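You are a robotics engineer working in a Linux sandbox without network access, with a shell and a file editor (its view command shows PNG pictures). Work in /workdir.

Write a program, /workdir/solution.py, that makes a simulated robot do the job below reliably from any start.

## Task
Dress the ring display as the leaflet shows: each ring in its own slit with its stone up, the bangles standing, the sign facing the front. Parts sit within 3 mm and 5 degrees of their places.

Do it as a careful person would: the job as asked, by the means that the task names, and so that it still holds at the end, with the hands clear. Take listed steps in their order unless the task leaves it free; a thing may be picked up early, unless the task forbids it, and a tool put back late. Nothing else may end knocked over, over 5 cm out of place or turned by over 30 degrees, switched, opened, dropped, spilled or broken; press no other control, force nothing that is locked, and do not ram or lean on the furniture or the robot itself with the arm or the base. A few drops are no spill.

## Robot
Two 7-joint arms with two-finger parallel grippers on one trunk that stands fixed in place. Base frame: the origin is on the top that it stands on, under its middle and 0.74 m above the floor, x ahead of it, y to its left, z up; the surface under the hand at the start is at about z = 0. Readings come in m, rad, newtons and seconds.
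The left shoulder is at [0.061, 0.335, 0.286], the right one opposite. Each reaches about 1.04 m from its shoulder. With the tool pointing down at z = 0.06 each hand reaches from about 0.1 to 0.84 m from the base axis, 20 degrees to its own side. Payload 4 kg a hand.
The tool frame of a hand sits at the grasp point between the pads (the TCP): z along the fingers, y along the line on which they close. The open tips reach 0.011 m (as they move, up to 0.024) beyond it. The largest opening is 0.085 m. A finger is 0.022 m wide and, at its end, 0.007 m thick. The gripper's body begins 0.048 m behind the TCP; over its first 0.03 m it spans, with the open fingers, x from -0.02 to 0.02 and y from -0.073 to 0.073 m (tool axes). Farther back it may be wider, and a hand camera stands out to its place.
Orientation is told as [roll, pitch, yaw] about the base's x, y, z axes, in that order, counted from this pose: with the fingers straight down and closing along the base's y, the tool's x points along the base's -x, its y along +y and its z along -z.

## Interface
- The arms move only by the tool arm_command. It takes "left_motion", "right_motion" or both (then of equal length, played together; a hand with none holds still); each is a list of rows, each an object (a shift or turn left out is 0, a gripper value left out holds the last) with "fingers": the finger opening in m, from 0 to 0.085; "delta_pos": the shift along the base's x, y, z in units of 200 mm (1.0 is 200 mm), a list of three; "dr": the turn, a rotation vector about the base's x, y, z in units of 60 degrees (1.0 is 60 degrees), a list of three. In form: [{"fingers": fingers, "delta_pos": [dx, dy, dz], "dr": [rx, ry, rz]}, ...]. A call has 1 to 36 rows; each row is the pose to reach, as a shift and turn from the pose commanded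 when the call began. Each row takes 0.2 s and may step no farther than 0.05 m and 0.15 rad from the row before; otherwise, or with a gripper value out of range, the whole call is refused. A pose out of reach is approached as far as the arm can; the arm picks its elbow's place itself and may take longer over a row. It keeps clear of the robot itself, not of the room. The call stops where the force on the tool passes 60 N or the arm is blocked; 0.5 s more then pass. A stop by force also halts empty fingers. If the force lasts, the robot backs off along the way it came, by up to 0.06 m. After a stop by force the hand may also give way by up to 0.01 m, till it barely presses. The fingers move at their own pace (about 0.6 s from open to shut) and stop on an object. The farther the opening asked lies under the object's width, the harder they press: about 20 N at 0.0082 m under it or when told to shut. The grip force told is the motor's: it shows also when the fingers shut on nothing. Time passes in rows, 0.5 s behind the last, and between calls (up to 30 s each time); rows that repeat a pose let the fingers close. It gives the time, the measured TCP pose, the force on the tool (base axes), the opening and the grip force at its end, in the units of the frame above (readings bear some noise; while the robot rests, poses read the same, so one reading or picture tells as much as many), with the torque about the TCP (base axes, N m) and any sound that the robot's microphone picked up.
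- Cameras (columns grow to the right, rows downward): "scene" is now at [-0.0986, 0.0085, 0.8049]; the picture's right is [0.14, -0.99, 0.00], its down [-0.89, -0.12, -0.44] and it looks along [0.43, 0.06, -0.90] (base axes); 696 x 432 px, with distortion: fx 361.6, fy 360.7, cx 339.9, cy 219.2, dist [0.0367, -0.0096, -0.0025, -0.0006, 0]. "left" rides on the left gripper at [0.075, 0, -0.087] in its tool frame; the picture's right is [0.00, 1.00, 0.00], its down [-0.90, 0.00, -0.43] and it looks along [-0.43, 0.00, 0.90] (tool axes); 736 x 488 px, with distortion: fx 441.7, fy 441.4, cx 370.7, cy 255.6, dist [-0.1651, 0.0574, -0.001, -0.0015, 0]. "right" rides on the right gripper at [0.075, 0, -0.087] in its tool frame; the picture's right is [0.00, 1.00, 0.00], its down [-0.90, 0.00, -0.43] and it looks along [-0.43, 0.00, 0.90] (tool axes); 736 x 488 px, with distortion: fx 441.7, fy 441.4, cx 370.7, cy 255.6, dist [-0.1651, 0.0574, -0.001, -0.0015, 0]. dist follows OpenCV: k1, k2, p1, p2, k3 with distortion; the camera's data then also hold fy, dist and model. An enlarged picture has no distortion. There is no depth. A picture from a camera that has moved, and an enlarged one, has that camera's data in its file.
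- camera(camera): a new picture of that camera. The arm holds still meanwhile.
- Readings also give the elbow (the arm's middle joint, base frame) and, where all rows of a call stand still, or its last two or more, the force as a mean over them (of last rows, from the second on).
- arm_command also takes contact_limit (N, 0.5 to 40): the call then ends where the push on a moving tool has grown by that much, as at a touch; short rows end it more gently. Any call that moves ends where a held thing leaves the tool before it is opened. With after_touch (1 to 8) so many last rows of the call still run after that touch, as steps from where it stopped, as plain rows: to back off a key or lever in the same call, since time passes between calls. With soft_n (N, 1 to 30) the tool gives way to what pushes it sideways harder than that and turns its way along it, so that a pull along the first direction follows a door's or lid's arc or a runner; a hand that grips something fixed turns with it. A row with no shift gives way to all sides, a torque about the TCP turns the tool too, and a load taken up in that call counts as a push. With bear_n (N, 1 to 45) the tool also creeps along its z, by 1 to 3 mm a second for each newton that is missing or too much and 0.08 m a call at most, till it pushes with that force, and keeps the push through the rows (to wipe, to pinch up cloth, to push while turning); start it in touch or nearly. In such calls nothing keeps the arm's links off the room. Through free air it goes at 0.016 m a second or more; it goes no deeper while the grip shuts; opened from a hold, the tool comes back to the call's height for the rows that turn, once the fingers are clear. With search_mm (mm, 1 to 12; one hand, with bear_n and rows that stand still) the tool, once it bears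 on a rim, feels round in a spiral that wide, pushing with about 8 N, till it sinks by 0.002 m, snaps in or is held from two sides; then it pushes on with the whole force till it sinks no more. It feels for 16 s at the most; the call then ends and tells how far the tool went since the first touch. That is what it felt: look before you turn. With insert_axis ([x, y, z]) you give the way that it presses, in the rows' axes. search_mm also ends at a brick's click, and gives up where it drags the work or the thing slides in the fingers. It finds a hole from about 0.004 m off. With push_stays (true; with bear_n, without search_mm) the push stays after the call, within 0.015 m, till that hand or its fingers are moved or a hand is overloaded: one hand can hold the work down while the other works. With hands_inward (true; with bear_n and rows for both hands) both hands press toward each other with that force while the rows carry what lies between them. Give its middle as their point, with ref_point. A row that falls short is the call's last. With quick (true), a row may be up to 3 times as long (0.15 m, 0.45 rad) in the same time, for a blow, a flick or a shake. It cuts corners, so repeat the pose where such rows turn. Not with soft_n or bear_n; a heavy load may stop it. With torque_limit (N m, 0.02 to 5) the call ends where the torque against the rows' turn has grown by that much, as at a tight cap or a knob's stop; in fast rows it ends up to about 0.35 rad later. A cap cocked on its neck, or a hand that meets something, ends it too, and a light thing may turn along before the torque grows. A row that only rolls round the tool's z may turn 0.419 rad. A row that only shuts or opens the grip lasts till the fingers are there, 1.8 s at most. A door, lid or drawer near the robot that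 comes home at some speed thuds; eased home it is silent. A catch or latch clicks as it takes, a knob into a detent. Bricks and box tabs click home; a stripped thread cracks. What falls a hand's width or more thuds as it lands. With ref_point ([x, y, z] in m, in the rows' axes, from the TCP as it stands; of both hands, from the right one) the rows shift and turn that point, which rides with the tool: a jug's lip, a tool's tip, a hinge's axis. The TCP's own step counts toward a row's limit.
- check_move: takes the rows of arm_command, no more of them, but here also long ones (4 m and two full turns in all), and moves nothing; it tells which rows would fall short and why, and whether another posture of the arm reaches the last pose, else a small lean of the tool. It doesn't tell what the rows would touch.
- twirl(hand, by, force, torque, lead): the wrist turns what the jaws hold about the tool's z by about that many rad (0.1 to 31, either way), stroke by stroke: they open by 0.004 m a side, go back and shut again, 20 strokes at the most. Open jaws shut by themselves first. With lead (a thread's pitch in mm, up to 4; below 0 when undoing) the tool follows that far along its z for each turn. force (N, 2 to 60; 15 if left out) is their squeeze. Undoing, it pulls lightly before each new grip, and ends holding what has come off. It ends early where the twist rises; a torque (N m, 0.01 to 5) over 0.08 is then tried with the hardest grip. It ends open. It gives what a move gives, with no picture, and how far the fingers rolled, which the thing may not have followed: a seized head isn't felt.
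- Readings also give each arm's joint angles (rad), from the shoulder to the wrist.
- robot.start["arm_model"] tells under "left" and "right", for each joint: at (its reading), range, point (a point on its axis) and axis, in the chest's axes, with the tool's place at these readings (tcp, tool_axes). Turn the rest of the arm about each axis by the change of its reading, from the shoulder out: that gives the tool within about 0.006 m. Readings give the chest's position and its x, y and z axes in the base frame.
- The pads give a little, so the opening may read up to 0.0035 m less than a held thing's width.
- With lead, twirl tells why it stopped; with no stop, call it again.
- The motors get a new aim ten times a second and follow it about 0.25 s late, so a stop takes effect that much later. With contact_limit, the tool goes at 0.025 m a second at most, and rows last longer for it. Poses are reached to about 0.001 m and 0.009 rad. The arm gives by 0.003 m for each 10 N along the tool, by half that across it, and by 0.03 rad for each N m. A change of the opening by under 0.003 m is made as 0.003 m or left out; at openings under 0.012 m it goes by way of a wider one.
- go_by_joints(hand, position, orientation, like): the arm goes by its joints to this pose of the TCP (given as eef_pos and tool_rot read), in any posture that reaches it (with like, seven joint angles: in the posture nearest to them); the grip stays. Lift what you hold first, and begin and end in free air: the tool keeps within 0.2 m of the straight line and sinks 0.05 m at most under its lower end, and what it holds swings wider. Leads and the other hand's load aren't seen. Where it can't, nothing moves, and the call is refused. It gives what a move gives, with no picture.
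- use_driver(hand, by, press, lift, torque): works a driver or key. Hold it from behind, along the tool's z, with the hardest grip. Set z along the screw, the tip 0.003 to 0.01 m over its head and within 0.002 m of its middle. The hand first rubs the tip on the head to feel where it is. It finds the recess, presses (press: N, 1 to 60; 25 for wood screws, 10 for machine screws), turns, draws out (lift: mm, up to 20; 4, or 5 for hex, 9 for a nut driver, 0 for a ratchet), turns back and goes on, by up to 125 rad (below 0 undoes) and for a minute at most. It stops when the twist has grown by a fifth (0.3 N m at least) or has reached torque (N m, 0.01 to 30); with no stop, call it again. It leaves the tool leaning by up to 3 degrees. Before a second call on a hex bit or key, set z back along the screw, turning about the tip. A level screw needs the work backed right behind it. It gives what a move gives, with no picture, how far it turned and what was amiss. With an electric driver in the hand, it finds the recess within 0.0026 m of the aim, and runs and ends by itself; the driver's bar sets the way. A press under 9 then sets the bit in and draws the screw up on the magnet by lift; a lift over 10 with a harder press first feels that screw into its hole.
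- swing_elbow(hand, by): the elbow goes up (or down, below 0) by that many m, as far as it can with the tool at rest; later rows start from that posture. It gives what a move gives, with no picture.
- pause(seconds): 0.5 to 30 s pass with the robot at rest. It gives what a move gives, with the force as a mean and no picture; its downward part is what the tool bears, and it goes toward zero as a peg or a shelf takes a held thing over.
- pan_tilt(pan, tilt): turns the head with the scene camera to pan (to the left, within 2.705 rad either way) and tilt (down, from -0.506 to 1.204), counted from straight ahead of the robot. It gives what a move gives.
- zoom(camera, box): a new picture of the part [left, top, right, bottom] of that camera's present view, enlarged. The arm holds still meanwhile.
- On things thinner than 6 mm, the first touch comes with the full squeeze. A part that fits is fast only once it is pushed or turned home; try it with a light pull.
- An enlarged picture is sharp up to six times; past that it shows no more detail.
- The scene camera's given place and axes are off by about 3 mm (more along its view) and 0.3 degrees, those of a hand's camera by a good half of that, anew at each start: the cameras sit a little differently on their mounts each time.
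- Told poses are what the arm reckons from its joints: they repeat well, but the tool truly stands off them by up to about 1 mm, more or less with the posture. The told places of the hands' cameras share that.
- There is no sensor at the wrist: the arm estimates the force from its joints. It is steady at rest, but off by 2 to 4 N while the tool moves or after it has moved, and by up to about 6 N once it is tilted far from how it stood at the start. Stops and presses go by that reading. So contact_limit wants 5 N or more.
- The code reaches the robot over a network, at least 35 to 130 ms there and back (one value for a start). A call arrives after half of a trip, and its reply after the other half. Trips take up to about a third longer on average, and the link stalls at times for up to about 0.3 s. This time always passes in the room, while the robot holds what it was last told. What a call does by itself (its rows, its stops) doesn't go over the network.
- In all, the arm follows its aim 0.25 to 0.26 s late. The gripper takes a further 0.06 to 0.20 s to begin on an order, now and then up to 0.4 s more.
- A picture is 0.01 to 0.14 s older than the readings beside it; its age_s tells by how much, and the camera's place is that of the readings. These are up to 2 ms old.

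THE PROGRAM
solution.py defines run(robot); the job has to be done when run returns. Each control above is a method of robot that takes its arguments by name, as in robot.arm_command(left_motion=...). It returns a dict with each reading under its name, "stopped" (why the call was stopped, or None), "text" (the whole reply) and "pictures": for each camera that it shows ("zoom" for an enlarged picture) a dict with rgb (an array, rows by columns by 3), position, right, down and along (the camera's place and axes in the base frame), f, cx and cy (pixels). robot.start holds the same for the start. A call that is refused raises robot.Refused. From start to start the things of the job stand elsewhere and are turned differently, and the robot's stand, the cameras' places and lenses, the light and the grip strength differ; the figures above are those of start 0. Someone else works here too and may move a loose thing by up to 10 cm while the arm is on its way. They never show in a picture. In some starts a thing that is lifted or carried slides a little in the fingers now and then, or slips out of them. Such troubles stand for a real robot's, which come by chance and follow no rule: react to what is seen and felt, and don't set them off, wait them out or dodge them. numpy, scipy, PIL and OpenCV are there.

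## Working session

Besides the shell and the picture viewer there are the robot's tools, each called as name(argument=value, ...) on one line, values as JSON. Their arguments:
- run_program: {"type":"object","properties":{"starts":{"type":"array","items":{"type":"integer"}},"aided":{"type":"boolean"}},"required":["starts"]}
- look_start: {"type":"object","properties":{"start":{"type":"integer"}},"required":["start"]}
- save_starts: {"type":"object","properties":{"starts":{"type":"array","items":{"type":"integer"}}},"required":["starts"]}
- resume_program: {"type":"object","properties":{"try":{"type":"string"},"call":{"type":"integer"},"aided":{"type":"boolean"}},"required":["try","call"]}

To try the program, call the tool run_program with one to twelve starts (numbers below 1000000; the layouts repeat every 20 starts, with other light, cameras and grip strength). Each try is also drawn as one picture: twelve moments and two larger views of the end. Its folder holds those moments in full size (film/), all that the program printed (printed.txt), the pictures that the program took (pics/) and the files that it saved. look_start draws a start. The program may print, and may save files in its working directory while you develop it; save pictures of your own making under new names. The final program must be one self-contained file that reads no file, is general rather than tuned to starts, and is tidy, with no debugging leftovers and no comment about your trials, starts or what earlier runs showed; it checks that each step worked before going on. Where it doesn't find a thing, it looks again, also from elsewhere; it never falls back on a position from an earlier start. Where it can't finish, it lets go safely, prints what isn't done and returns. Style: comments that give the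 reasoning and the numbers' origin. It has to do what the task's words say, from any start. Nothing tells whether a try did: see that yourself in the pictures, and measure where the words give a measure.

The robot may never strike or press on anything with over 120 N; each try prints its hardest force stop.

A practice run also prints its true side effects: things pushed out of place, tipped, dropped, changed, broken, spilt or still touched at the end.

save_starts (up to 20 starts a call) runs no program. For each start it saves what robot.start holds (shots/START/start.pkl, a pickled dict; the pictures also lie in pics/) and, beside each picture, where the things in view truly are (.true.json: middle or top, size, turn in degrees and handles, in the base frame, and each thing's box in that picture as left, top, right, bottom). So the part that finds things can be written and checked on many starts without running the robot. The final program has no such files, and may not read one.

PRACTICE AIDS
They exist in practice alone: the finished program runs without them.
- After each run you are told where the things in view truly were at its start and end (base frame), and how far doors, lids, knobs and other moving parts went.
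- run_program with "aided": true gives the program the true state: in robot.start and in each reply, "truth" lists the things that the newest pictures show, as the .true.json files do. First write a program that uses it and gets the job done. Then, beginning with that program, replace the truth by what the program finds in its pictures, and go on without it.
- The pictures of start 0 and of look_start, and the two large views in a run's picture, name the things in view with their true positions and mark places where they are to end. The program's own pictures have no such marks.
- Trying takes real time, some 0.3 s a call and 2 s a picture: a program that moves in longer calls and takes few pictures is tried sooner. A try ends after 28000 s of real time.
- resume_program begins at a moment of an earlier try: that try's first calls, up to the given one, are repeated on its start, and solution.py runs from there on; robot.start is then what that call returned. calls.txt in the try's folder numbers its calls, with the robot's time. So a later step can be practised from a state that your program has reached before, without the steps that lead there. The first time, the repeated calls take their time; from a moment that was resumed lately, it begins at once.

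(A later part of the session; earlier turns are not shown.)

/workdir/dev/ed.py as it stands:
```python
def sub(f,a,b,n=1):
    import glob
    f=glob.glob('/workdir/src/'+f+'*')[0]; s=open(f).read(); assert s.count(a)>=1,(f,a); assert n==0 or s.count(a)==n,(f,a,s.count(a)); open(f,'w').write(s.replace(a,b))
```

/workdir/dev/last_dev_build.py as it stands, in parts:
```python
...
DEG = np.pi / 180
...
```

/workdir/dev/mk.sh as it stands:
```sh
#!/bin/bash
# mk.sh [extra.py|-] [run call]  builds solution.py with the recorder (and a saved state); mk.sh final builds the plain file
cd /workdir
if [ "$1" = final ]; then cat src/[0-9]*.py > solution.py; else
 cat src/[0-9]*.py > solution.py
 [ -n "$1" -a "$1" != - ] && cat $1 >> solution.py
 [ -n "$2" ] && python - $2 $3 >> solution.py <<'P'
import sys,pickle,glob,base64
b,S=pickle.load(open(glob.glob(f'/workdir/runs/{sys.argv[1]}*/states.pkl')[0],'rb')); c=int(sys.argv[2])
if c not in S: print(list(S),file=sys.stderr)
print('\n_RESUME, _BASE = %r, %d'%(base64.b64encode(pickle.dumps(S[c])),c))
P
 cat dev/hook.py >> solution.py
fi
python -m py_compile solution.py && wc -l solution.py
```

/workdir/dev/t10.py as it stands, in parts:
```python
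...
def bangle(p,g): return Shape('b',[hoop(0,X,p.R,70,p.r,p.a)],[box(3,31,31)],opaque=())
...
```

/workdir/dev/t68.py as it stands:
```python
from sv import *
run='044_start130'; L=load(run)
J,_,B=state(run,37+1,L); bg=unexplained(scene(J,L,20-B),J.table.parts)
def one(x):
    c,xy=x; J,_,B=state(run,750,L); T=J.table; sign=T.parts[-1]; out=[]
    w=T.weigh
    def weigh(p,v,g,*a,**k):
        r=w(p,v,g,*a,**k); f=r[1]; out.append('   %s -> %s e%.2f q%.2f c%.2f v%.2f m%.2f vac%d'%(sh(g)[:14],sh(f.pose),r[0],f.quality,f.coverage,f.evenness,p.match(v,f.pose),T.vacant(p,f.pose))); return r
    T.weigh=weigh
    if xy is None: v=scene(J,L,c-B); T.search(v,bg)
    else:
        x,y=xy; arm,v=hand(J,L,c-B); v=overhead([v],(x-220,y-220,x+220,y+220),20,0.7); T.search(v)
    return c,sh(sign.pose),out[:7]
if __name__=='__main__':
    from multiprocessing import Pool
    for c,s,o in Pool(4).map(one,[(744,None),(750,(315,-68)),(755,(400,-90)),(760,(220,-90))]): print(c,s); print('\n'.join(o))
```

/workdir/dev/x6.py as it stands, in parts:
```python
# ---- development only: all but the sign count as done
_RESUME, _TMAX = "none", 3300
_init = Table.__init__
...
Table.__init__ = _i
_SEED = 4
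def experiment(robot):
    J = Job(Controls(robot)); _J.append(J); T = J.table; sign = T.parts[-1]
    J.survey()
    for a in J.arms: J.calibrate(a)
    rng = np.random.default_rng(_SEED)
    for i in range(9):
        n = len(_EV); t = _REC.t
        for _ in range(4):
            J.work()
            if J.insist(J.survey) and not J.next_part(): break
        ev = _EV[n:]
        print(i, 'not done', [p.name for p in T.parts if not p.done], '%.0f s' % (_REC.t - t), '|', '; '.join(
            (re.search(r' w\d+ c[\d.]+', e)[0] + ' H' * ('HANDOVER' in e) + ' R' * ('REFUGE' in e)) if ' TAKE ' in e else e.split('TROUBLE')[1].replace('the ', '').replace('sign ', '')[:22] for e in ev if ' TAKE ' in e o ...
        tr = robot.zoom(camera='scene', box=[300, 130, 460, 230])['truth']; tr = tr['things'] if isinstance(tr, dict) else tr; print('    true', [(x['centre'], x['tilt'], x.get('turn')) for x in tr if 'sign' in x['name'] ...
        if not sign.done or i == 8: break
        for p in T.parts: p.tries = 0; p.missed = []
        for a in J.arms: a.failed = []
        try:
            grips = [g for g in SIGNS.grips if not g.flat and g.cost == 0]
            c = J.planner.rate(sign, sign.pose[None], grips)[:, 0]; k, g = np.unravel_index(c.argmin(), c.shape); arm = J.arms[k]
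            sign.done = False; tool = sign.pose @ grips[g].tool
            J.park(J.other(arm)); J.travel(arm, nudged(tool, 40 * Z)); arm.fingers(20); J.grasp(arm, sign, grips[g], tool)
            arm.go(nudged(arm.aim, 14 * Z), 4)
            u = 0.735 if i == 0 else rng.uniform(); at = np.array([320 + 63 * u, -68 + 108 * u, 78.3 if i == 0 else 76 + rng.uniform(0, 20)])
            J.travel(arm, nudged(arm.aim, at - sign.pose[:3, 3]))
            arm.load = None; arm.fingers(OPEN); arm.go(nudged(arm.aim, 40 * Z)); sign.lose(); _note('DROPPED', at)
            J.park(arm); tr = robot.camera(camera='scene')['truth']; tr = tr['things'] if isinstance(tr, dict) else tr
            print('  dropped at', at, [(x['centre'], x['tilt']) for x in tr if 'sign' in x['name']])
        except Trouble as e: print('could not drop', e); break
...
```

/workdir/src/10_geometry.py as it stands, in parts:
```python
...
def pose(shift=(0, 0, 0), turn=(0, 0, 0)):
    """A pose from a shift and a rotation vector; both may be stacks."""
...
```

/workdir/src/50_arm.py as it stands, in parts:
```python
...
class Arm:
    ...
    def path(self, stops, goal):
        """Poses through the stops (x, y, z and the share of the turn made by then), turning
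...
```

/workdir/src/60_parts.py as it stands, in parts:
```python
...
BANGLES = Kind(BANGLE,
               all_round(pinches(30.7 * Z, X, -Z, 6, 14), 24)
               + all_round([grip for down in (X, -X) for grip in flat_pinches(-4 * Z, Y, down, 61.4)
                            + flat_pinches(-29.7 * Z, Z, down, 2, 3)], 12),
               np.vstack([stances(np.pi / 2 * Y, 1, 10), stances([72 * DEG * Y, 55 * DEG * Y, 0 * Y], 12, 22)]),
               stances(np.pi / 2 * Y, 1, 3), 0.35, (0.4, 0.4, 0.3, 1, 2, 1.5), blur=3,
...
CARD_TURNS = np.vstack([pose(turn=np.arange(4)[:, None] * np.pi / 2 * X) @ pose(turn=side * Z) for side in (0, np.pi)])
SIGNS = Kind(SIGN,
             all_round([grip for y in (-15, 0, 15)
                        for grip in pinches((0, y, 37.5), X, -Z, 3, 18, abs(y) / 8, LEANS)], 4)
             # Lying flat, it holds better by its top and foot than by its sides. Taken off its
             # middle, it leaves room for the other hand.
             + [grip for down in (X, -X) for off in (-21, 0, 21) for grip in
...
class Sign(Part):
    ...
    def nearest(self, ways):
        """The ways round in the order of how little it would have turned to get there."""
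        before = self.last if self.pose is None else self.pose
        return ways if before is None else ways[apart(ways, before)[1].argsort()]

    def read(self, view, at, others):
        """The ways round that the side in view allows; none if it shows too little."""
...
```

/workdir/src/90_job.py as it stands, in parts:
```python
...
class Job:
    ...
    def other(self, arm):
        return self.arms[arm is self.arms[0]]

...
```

View /workdir/v/a.png

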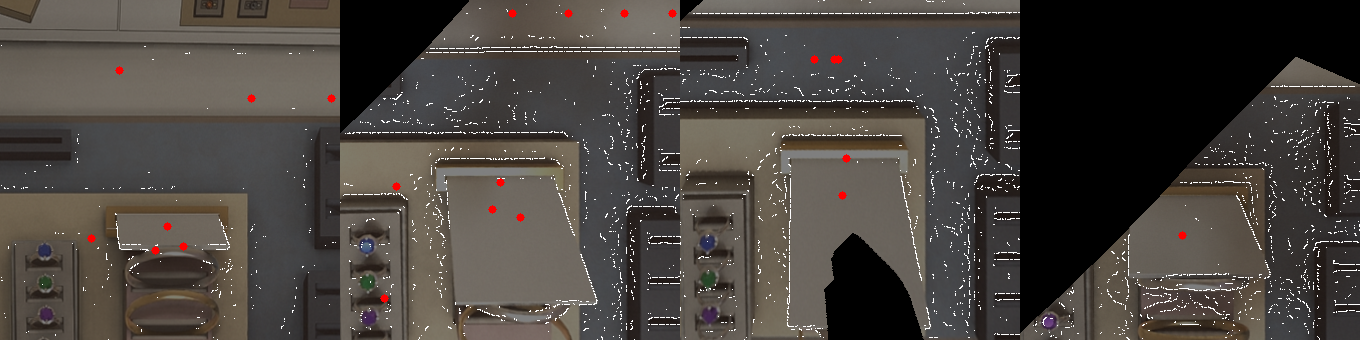

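```bash
cd /workdir; python3 - <<'E'
import sys; sys.path.insert(0,'dev')
from ed import sub
sub('60','''             # It stands free up to 2.3 degrees. Once it leans on its slot, it creeps on to 6.
             sways=pose(-32 * Z, np.outer((0, -4.5, 4.5), DEG * Y)) @ pose(32 * Z), tilt=2.2, askew=0.4,
''','''             # It stands free up to 2.3 degrees. Once it leans on its slot, it creeps on to 6. Fallen
             # forward on the slot's rim, it rests on a bangle at 42.
             sways=np.vstack([pose(-32 * Z, np.outer((0, -4.5, 4.5), DEG * Y)) @ pose(32 * Z),
                              pose(-28 * Z, [-42 * DEG * Y]) @ pose(37.5 * Z)]), tilt=2.2, askew=0.4,
''')
sub('70','''        """Whether a part at this pose would be clear of the other parts, slots aside."""
        others = [other for other in self.parts if other.pose is not None and other is not part]
''','''        """Whether a part at this pose would be clear of the other parts, slots aside. A bangle gives way."""
        others = [other for other in self.parts if other.pose is not None and other is not part
                  and (other.kind is not BANGLES or part.kind is BANGLES)]
''')
sub('70','-Z) > 40 * DEG:','-Z) > 62 * DEG:')
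sub('60','''        return self.nearest(seat @ CARD_TURNS[::2])[0] @ self.kind.sways
''','''        return seat @ self.kind.sways @ inv(seat) @ self.nearest(seat @ CARD_TURNS[::2])[0]
''')
E
cd dev; sed -i 's/out\[:7\]/out[-5:]/' t68.py; python3 t68.py; cat ed.py; sed -n 1,40p ../src/10_geometry.py
```

```text
744 (296 -68 63) n[-0.7  0.  -0.7] up[-0.7  0.   0.7]
   (358 40 46) n[ -> (358 40 46) n[-0.7 -0.  -0.7] up[-0.7  0.   0.7] e-inf q0.00 c0.44 v0.00 m0.15 vac1
   (320 -68 63) n -> (320 -68 63) n[1.  0.  0.1] up[ 0.1  0.  -1. ] e-inf q0.01 c0.34 v1.00 m0.33 vac1
   (317 -68 63) n -> (315 -68 61) n[-0.9 -0.  -0.3] up[-0.3  0.   0.9] e-inf q0.28 c0.62 v0.00 m0.82 vac1
   (323 -68 63) n -> (323 -68 63) n[ 1.  0. -0.] up[-0.   1.  -0.1] e-inf q0.05 c0.36 v0.00 m0.44 vac1
   (295 -68 62) n -> (296 -68 63) n[-0.7  0.  -0.7] up[-0.7  0.   0.7] e0.42 q0.71 c0.45 v1.00 m0.95 vac1
750 (295 -68 61) n[-0.7 -0.  -0.7] up[-0.7 -0.   0.7]
   (358 40 46) n[ -> (358 40 46) n[-0.7 -0.  -0.7] up[-0.7 -0.   0.7] e-inf q0.00 c0.19 v0.00 m0.30 vac1
   (320 -68 63) n -> (320 -67 63) n[-1. -0.  0.] up[0.  0.1 1. ] e-inf q0.17 c0.34 v0.00 m0.84 vac1
   (317 -68 63) n -> (317 -67 62) n[-1.  -0.1 -0.1] up[-0.1  0.   1. ] e-inf q0.23 c0.42 v0.00 m0.85 vac1
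   (323 -68 63) n -> (323 -68 62) n[-1.   0.   0.3] up[0.3 0.1 0.9] e-inf q0.26 c0.30 v1.00 m0.85 vac1
   (295 -68 62) n -> (295 -68 61) n[-0.7 -0.  -0.7] up[-0.7 -0.   0.7] e0.41 q0.64 c0.55 v1.00 m0.88 vac1
755 (296 -68 63) n[-0.7  0.  -0.7] up[-0.7 -0.   0.7]
   (358 40 46) n[ -> (358 40 47) n[-0.6 -0.  -0.8] up[ 0. -1.  0.] e-inf q0.40 c0.43 v0.49 m0.48 vac1
   (320 -68 63) n -> (319 -68 63) n[-1.   0.1  0. ] up[ 0. -0.  1.] e-inf q0.30 c0.39 v0.00 m0.83 vac1
   (317 -68 63) n -> (318 -68 62) n[-1.   0.  -0.2] up[-0.2 -0.   1. ] e-inf q0.38 c0.37 v0.36 m0.86 vac1
   (323 -68 63) n -> (322 -68 63) n[-1.   0.1  0.1] up[ 0.1 -0.   1. ] e-inf q0.30 c0.40 v0.00 m0.87 vac1
   (295 -68 62) n -> (296 -68 63) n[-0.7  0.  -0.7] up[-0.7 -0.   0.7] e0.33 q0.62 c0.40 v1.00 m0.84 vac1
760 (296 -68 64) n[-0.7  0.  -0.7] up[-0.7 -0.   0.7]
   (358 40 46) n[ -> (358 40 46) n[-0.7 -0.  -0.7] up[-0.7  0.   0.7] e-inf q0.00 c0.00 v0.00 m0.00 vac1
   (320 -68 63) n -> (320 -68 62) n[-1.   0.  -0.2] up[-0.2  0.1  1. ] e-inf q0.38 c0.19 v0.20 m0.11 vac1
   (317 -68 63) n -> (317 -68 62) n[-1.  -0.  -0.2] up[-0.2  0.1  1. ] e-inf q0.42 c0.13 v0.56 m0.58 vac1
   (323 -68 63) n -> (323 -68 62) n[-1.  0.  0.] up[0. 0. 1.] e-inf q0.07 c0.33 v0.01 m0.43 vac1
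   (295 -68 62) n -> (296 -68 64) n[-0.7  0.  -0.7] up[-0.7 -0.   0.7] e0.37 q0.68 c0.40 v1.00 m0.89 vac1
def sub(f,a,b,n=1):
    import glob
    f=glob.glob('/workdir/src/'+f+'*')[0]; s=open(f).read(); assert s.count(a)>=1,(f,a); assert n==0 or s.count(a)==n,(f,a,s.count(a)); open(f,'w').write(s.replace(a,b))
# ---------------------------------------------------------------- geometry

def pose(shift=(0, 0, 0), turn=(0, 0, 0)):
    """A pose from a shift and a rotation vector; both may be stacks."""
    shift, turn = np.broadcast_arrays(np.array(shift, float), np.array(turn, float))
    matrix = np.zeros(shift.shape[:-1] + (4, 4))
    matrix[..., :3, :3] = Rotation.from_rotvec(turn.copy()).as_matrix()
    matrix[..., :3, 3] = shift
    matrix[..., 3, 3] = 1
    return matrix


def apply(matrix, points):
    """Points (n x 3) moved by one pose or by each of a stack."""
    return points @ np.swapaxes(matrix[..., :3, :3], -1, -2) + matrix[..., None, :3, 3]


def rotvec(matrix):
    return Rotation.from_matrix(matrix[..., :3, :3]).as_rotvec()


def nudged(matrix, shift=(0, 0, 0), turn=(0, 0, 0)):
    """The pose shifted, and turned about its own origin, in the base's axes."""
    result = pose(shift, turn) @ matrix
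    result[..., :3, 3] = matrix[..., :3, 3] + shift
    return result


def apart(a, b):
    """Distance and angle between two poses."""
    return norm(a[..., :3, 3] - b[..., :3, 3], axis=-1), norm(rotvec(inv(a) @ b), axis=-1)


def unit(vector):
    return vector / (norm(vector, axis=-1, keepdims=True) + 1e-12)


def angle_between(a, b):
    return np.arctan2(norm(np.cross(a, b), axis=-1), np.sum(a * b, -1))
```

```bash
cd /workdir; python3 - <<'E'
import sys; sys.path.insert(0,'dev')
from ed import sub
sub('70','''slots aside. A bangle gives way."""
        others = [other for other in self.parts if other.pose is not None and other is not part
                  and (other.kind is not BANGLES or part.kind is BANGLES)]
''','''slots aside. The sign may lean on a bangle."""
        others = [other for other in self.parts if other.pose is not None and other is not part
                  and (part.kind, other.kind) != (SIGNS, BANGLES)]
''')
sub('70','''"""Whether a part at this pose would be clear of the other parts, slots aside. The sign may lean on a bangle."""''','''"""Whether a part at this pose would be clear of the others, slots aside. The sign may lean on a bangle."""''')
s=open('dev/x6.py').read()
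a=s.index('u = 0.735'); b=s.index('\n',a)
s=s[:a]+"u = rng.uniform(-0.08, 0.3); at = np.array([320 + 63 * u, -68 + 108 * u, 78 + rng.uniform(0, 20)])"+s[b:]
s=s.replace('"none", 3300','"none", 4200').replace('_SEED = 4','_SEED = 5').replace('range(9)','range(7)').replace('i == 8','i == 6')
open('dev/x6.py','w').write(s)
E
dev/mk.sh dev/x6.py; grep -E " 190[5-7]\.[0-9] s" runs/044_start130/calls.txt | tail -3
```

```text
2217 solution.py
1411 1907.4 s zoom
1412 1907.5 s zoom
1413 1907.6 s zoom
```

resume_program(try="runs/044_start130", call=1413, aided=true)

```text
start 130: the program ran to its end; ended at 3296 s after 978 calls; force stops 0; side effects: none; picture: runs/045_start130/film.png
truly, at the start (base frame, m): empty ring frame middle [0.163, 0.175, 0.018], turned -97.0 degrees; slotted ring pad middle [0.396, 0.19, 0.018], turned -14.0 degrees; empty ring frame middle [0.357, 0.369, 0.016], turned 134.0 degrees; slotted ring pad middle [0.235, 0.344, 0.018], turned 164.0 degrees; white pearl cocktail ring middle [0.219, -0.25, 0.03], turned -90.0 degrees; pink cocktail ring middle [0.191, -0.185, 0.029], turned -90.0 degrees; red cocktail ring middle [0.275, -0.25, 0.029], turned -90.0 degrees; orange cocktail ring middle [0.247, -0.185, 0.029], turned -90.0 degrees; blue cocktail ring middle [0.191, -0.25, 0.029], turned -90.0 degrees; green cocktail ring middle [0.275, -0.185, 0.029], turned -90.0 degrees; purple cocktail ring middle [0.247, -0.25, 0.029], turned -90.0 degrees; black cocktail ring middle [0.219, -0.185, 0.029], turned -90.0 degrees; slotted bangle block middle [0.364, -0.294, 0.022], turned 1.0 degrees; round gold display bangle middle [0.369, -0.205, 0.045], turned -90.0 degrees; round silver display bangle middle [0.331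, -0.205, 0.045], turned -90.0 degrees; new season sign middle [0.385, 0.04, 0.047], turned -90.0 degrees
truly, at the end (base frame, m): empty ring frame middle [0.254, 0.083, 0.03], turned 90.0 degrees; slotted ring pad middle [0.255, 0.083, 0.033], turned 90.0 degrees; empty ring frame middle [0.254, 0.016, 0.03], turned 90.0 degrees; slotted ring pad middle [0.254, 0.016, 0.033], turned 91.0 degrees; white pearl cocktail ring middle [0.286, 0.082, 0.047], turned 91.0 degrees; pink cocktail ring middle [0.265, 0.083, 0.046], turned 91.0 degrees; red cocktail ring middle [0.244, 0.083, 0.046], turned 90.0 degrees; orange cocktail ring middle [0.223, 0.083, 0.046], turned -90.0 degrees; blue cocktail ring middle [0.286, 0.016, 0.046], turned 91.0 degrees; green cocktail ring middle [0.265, 0.016, 0.046], turned 92.0 degrees; purple cocktail ring middle [0.244, 0.015, 0.046], turned 91.0 degrees; black cocktail ring middle [0.222, 0.016, 0.046], turned -89.0 degrees; slotted bangle block middle [0.255, -0.069, 0.033], turned 90.0 degrees; round gold display bangle middle [0.239, -0.069, 0.064], turned -90.0 degrees; round silver display bangle middle [0.271, -0.068, 0.064], turned -89.0 degrees; new season sign middle [0.322, -0.069, 0.064], turned -90.0 degrees
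0 not done [] 191 s |  w3 c0.0;  is not where it was;  w3 c0.0;  is not where it was;  w70 c9.0 H;  w3 c0.0
    true [([0.321, -0.069, 0.064], 1, None)]
  dropped at [334.2 -43.6  94.2] [([0.376, -0.044, 0.018], 104)]
1 not done [] 149 s |  w70 c9.0 H;  did not go in;  w3 c0.0
    true [([0.322, -0.069, 0.064], 2, None)]
  dropped at [327.3 -55.5  83.7] [([0.368, -0.056, 0.02], 105)]
2 not done [] 109 s |  w70 c9.0 H
    true [([0.32, -0.069, 0.064], 0, None)]
  dropped at [316.3 -74.4  85.7] [([0.296, -0.075, 0.063], 43)]
3 not done [] 133 s |  w75 c0.0 H;  lies otherwise than i;  w70 c12.0;  fingers met something;  w70 c12.0
    true [([0.321, -0.068, 0.064], 0, None)]
  dropped at [324.7 -59.9  78.9] [([0.352, -0.067, 0.026], 64)]
4 not done [] 183 s |  w3 c0.0 H;  is not where it was;  w70 c9.0 H;  did not go in;  did not go in
    true [([0.32, -0.068, 0.064], 0, None)]
  dropped at [316.1 -74.6  98. ] [([0.354, -0.075, 0.026], 114)]
5 not done [] 159 s |  w3 c0.0;  is not where it was;  w3 c0.0;  is not where it was;  w70 c9.0 H
    true [([0.32, -0.068, 0.064], 0, None)]
  dropped at [330.6 -49.9  82.7] [([0.352, -0.058, 0.026], 65)]
6 not done [] 246 s |  w70 c9.0 H;  did not go in;  w3 c0.0 H
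    true [([0.322, -0.069, 0.064], 2, None)]
```

```bash
cd /workdir; cp dev/final_b.py solution.py; grep -v -E "anchor|swing|calib" runs/045_start130/events.txt > /tmp/e.txt; head -12 /tmp/e.txt | cut -c1-165; echo ...; grep -E "DONE|did not go|touch" /tmp/e.txt | sed -E 's/q[0-9.]+ c[0-9.]+ s-?[0-9.]+ ?\/? ?//g' | cut -c1-150 | tail -22
```

```text
  20 1922.5 SURVEY (268.0 0.0 24.1|0.0 0.0 0.0) sign (323.5 -69.9 62.8|-3.5 -5.7 -1.6)
  37 1951.3 TAKE sign (323.5 -69.9 62.8|-3.5 -5.7 -1.6) right w3 c0.0 C1 tool (319.2 -67.1 106.3|5.8 -3.5 -92.0) -> (320.0 -68.0 106.4|0.0 0.0 -90.0) 
  43 1960.5   see sign (320.0 -66.0 60.9|-14.4 -17.5 1.5) *q0.54 c0.22 s0.03 / q0.26 c0.32 s-0.03 m0.92 off (0.0 2.0 -1.7|-14.4 -17.5 1.5) T [342 -71  29] tilt 121
  47 1963.6   lose sign q0.14 c1.08 v1.00 / q0.25 c0.85 v0.34
  47 1963.6 TROUBLE the sign is not where it was
  61 1973.2 SURVEY (268.0 0.0 24.1|0.0 0.0 0.0) sign (316.5 -68.0 61.7|-13.5 4.9 -9.3)
  61 1973.2 TAKE sign (316.5 -68.0 61.7|-13.5 4.9 -9.3) left w3 c0.0 C3 tool (321.7 -59.8 106.3|4.9 1.5 80.8) -> (320.0 -69.7 108.2|0.0 -12.0 90.0) 
  68 1986.9   lose sign q0.19 c0.60 v0.29 / q0.30 c0.53 v1.00
  68 1986.9 TROUBLE the sign is not where it was
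  83 1997.6 SURVEY (268.0 0.0 24.1|0.0 0.0 0.0) sign (342.3 -71.3 28.1|179.8 59.1 -180.0)
  83 1997.6 TAKE sign (342.3 -71.3 28.1|179.8 59.1 -180.0) right w70 c9.0 C32 tool (360.3 -71.3 25.5|-0.0 -0.0 -179.8) -> (351.7 -59.5 132.4|37.4 49.6 -44.8) HANDOVE
  89 2025.2   see sign (342.6 -71.2 28.8|-178.9 58.6 -178.7) q0.75 c0.59 s0.27 / *q0.69 c0.71 s0.28 m0.87  T [342 -71  29] tilt 121
...
 396 2447.7   see sign (319.8 -68.3 62.6|0.0 0.2 0.2) *m0.69 DONE off (-0.2 -0.3 -0.0|0.0 0.2 0.2) T [320 -69  64] tilt 0
 456 2562.3   touch F [-1.8  0.3 -1.9] 
 484 2602.7   touch F [ 1.  -0.4  1.5] off (-0.1 -0.0 0.0|0.0 -0.1 0.1)
 488 2607.3   see sign (320.2 -68.0 62.6|0.0 0.7 -0.0) *m0.62 DONE off (0.2 0.0 -0.0|0.0 0.7 -0.0) T [321 -68  64] tilt 0
 561 2717.2   touch F [-1.3 -0.7  0.8] 
 607 2784.6   touch F [-0.9  0.5  1.6] off (0.9 0.2 10.1|0.1 0.1 -0.2)
 610 2790.1   touch F [-0.4 -0.7  1.6] off (5.4 -0.5 12.6|0.2 0.1 -0.2)
 611 2791.4 TROUBLE the sign did not go in
 621 2801.0   touch F [-1.3 -1.4  0.4] off (0.6 -0.0 8.3|0.1 -0.0 0.0)
 624 2806.8   touch F [-2.1  0.2  1.6] off (6.1 -0.0 9.2|-0.0 -0.0 0.1)
 625 2808.1 TROUBLE the sign did not go in
 634 2817.4   touch F [-1.5  0.1  1.8] off (-0.2 -0.0 2.3|0.2 0.0 -0.2)
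 638 2821.8   see sign (319.7 -67.4 62.7|-0.1 -0.0 -0.1) *m0.64 DONE off (-0.3 0.6 0.1|-0.1 -0.0 -0.1) T [320 -68  64] tilt 0
 775 3004.4   touch F [-0.3  0.2  0.1] off (0.1 -0.0 1.9|0.1 -0.0 0.2)
 779 3008.5   see sign (320.0 -68.0 62.6|-0.0 -0.1 0.1) *m0.75 DONE off (0.0 0.0 0.0|-0.0 -0.1 0.1) T [320 -68  64] tilt 0
 876 3166.6   touch F [-0.6 -0.3  0.6] off (0.3 0.2 10.1|0.0 0.1 -0.3)
 879 3172.4   touch F [-1.2 -0.1 -0.2] off (5.0 0.2 10.1|-0.1 0.1 0.2)
 880 3173.8 TROUBLE the sign did not go in
 889 3183.0   touch F [-2.  -0.1  0.4] off (0.6 0.0 -0.2|-0.0 -0.0 -0.3)
 893 3187.3   see sign (319.8 -68.0 62.6|-0.0 0.0 0.5) *m0.80 DONE off (-0.2 0.0 -0.0|-0.0 0.0 0.5) T [320 -68  64] tilt 180
 958 3275.4   touch F [-2.  -2.4  1.3] off (0.4 -0.2 0.1|-0.1 -0.1 -0.1)
 962 3279.8   see sign (321.0 -67.9 62.6|-0.1 2.1 0.2) *m0.55 DONE off (1.0 0.1 0.0|-0.1 2.1 0.2) T [322 -69  64] tilt 2
```

```bash
cd /workdir; python3 - <<'E'
import sys; sys.path.insert(0,'dev')
from ed import sub
sub('60','''norm(turn[:2]) < min(self.kind.tilt + 0.2 * self.tries, 4.8) * DEG)''','''norm(turn[:2]) < self.kind.tilt * (1 + min(self.tries, 6) / 18) * DEG)''')
sub('60','''# degrees of tilt that pass at the first try''','''# degrees of tilt that pass at the first try; a third more at the sixth''')
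E
dev/mk.sh final; cp solution.py dev/final_c.py; awk 'length>120{print FILENAME": "FNR}' solution.py; python3 -m pyflakes solution.py 2>&1 | head; sed -n '/^class Sign/,/^def leaflet_steps/p' solution.py; sed -n '/^# A card.s outline/,/^# Red, green/p' solution.py
```

```text
2065 solution.py
python3.13: No module named pyflakes
class Sign(Part):
    """Only its lettering tells which way round it is."""

    def nearest(self, ways):
        """The ways round in the order of how little it would have turned to get there."""
        before = self.last if self.pose is None else self.pose
        return ways if before is None else ways[apart(ways, before)[1].argsort()]

    def read(self, view, at, others):
        """The ways round that the side in view allows; none if it shows too little."""
        ways = at @ CARD_TURNS
        facing = -unit(apply(inv(ways), view.eye[None]))[:, 0, 0]
        fronts, backs = ways[facing > 0], ways[facing < 0]
        points = apply(fronts, WORD)
        if (facing.max() < 0.35 or not view.shows(view.project(points)).all()
                or any(other.hides(points, view.eye).any() for other in others)):
            return []
        shades = np.log(lookup(view.rgb, view.project(points)).mean(-1) + 5).reshape(len(fronts), -1, 5)
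        # From point to point the word changes the brightness by 10 % or more, the blank patch opposite by under 2 %.
        ink = abs(np.diff(shades, axis=1)).mean((1, 2))
        ink -= np.roll(ink, 2)
        # No word shows on its back, nor in a glare; then it is left to the edges.
        return [fronts[ink.argmax()]] if ink.max() > 0.04 else [at, *self.nearest(backs)[:2]]

    def fitted(self, views, guess, shift, turn, others, tries):
        found = super().fitted(views, guess, shift, turn, others, tries)
        fits = [fit(SIGN, views, way, shift, turn, others, tries) for way in self.read(views[0], found.pose, others)]
        return max(fits, key=lambda one: one.score, default=found)

    def seated(self, seat):
        return seat @ self.kind.sways @ inv(seat) @ self.nearest(seat @ CARD_TURNS[::2])[0]


def leaflet_steps(stand):
# A card's outline is nearly the same on each of its edges, and from either side.
CARD_TURNS = np.vstack([pose(turn=np.arange(4)[:, None] * np.pi / 2 * X) @ pose(turn=side * Z) for side in (0, np.pi)])
SIGNS = Kind(SIGN,
             all_round([grip for y in (-15, 0, 15)
                        for grip in pinches((0, y, 37.5), X, -Z, 3, 18, abs(y) / 8, LEANS)], 4)
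             # Lying flat, it holds better by its top and foot than by its sides. Taken off its
             # middle, it leaves room for the other hand.
             + [grip for down in (X, -X) for off in (-21, 0, 21) for grip in
                flat_pinches(off * Y, Z, down, 75, 3 * (not off)) + flat_pinches(off * Z, Y, down, 70, 9)],
             np.vstack([stances(-lean * Y, 30, 18 + 37.5 * np.cos(lean)) @ turn
                        for lean in np.radians((88, 75, 61, 46, 30)) for turn in CARD_TURNS[2:]]),
             stances([np.pi / 2 * Y, -np.pi / 2 * Y], 8, 1.5),
             0.42, (0.8, 0.6, 0.2, 0.2, 1.5, 0.5),
             # It stands free up to 2.3 degrees. Once it leans on its slot, it creeps on to 6. Fallen
             # forward on the slot's rim, it rests on a bangle at 42.
             sways=np.vstack([pose(-32 * Z, np.outer((0, -4.5, 4.5), DEG * Y)) @ pose(32 * Z),
                              pose(-28 * Z, [-42 * DEG * Y]) @ pose(37.5 * Z)]), tilt=2.2, askew=0.4,
             homes=[SIGN_HOLDER + (0, 0, 22.5)], sunk=10, turns=np.eye(4)[None])

# Red, green and blue of the stones and the other parts, as shares of those of the deck's top.
```

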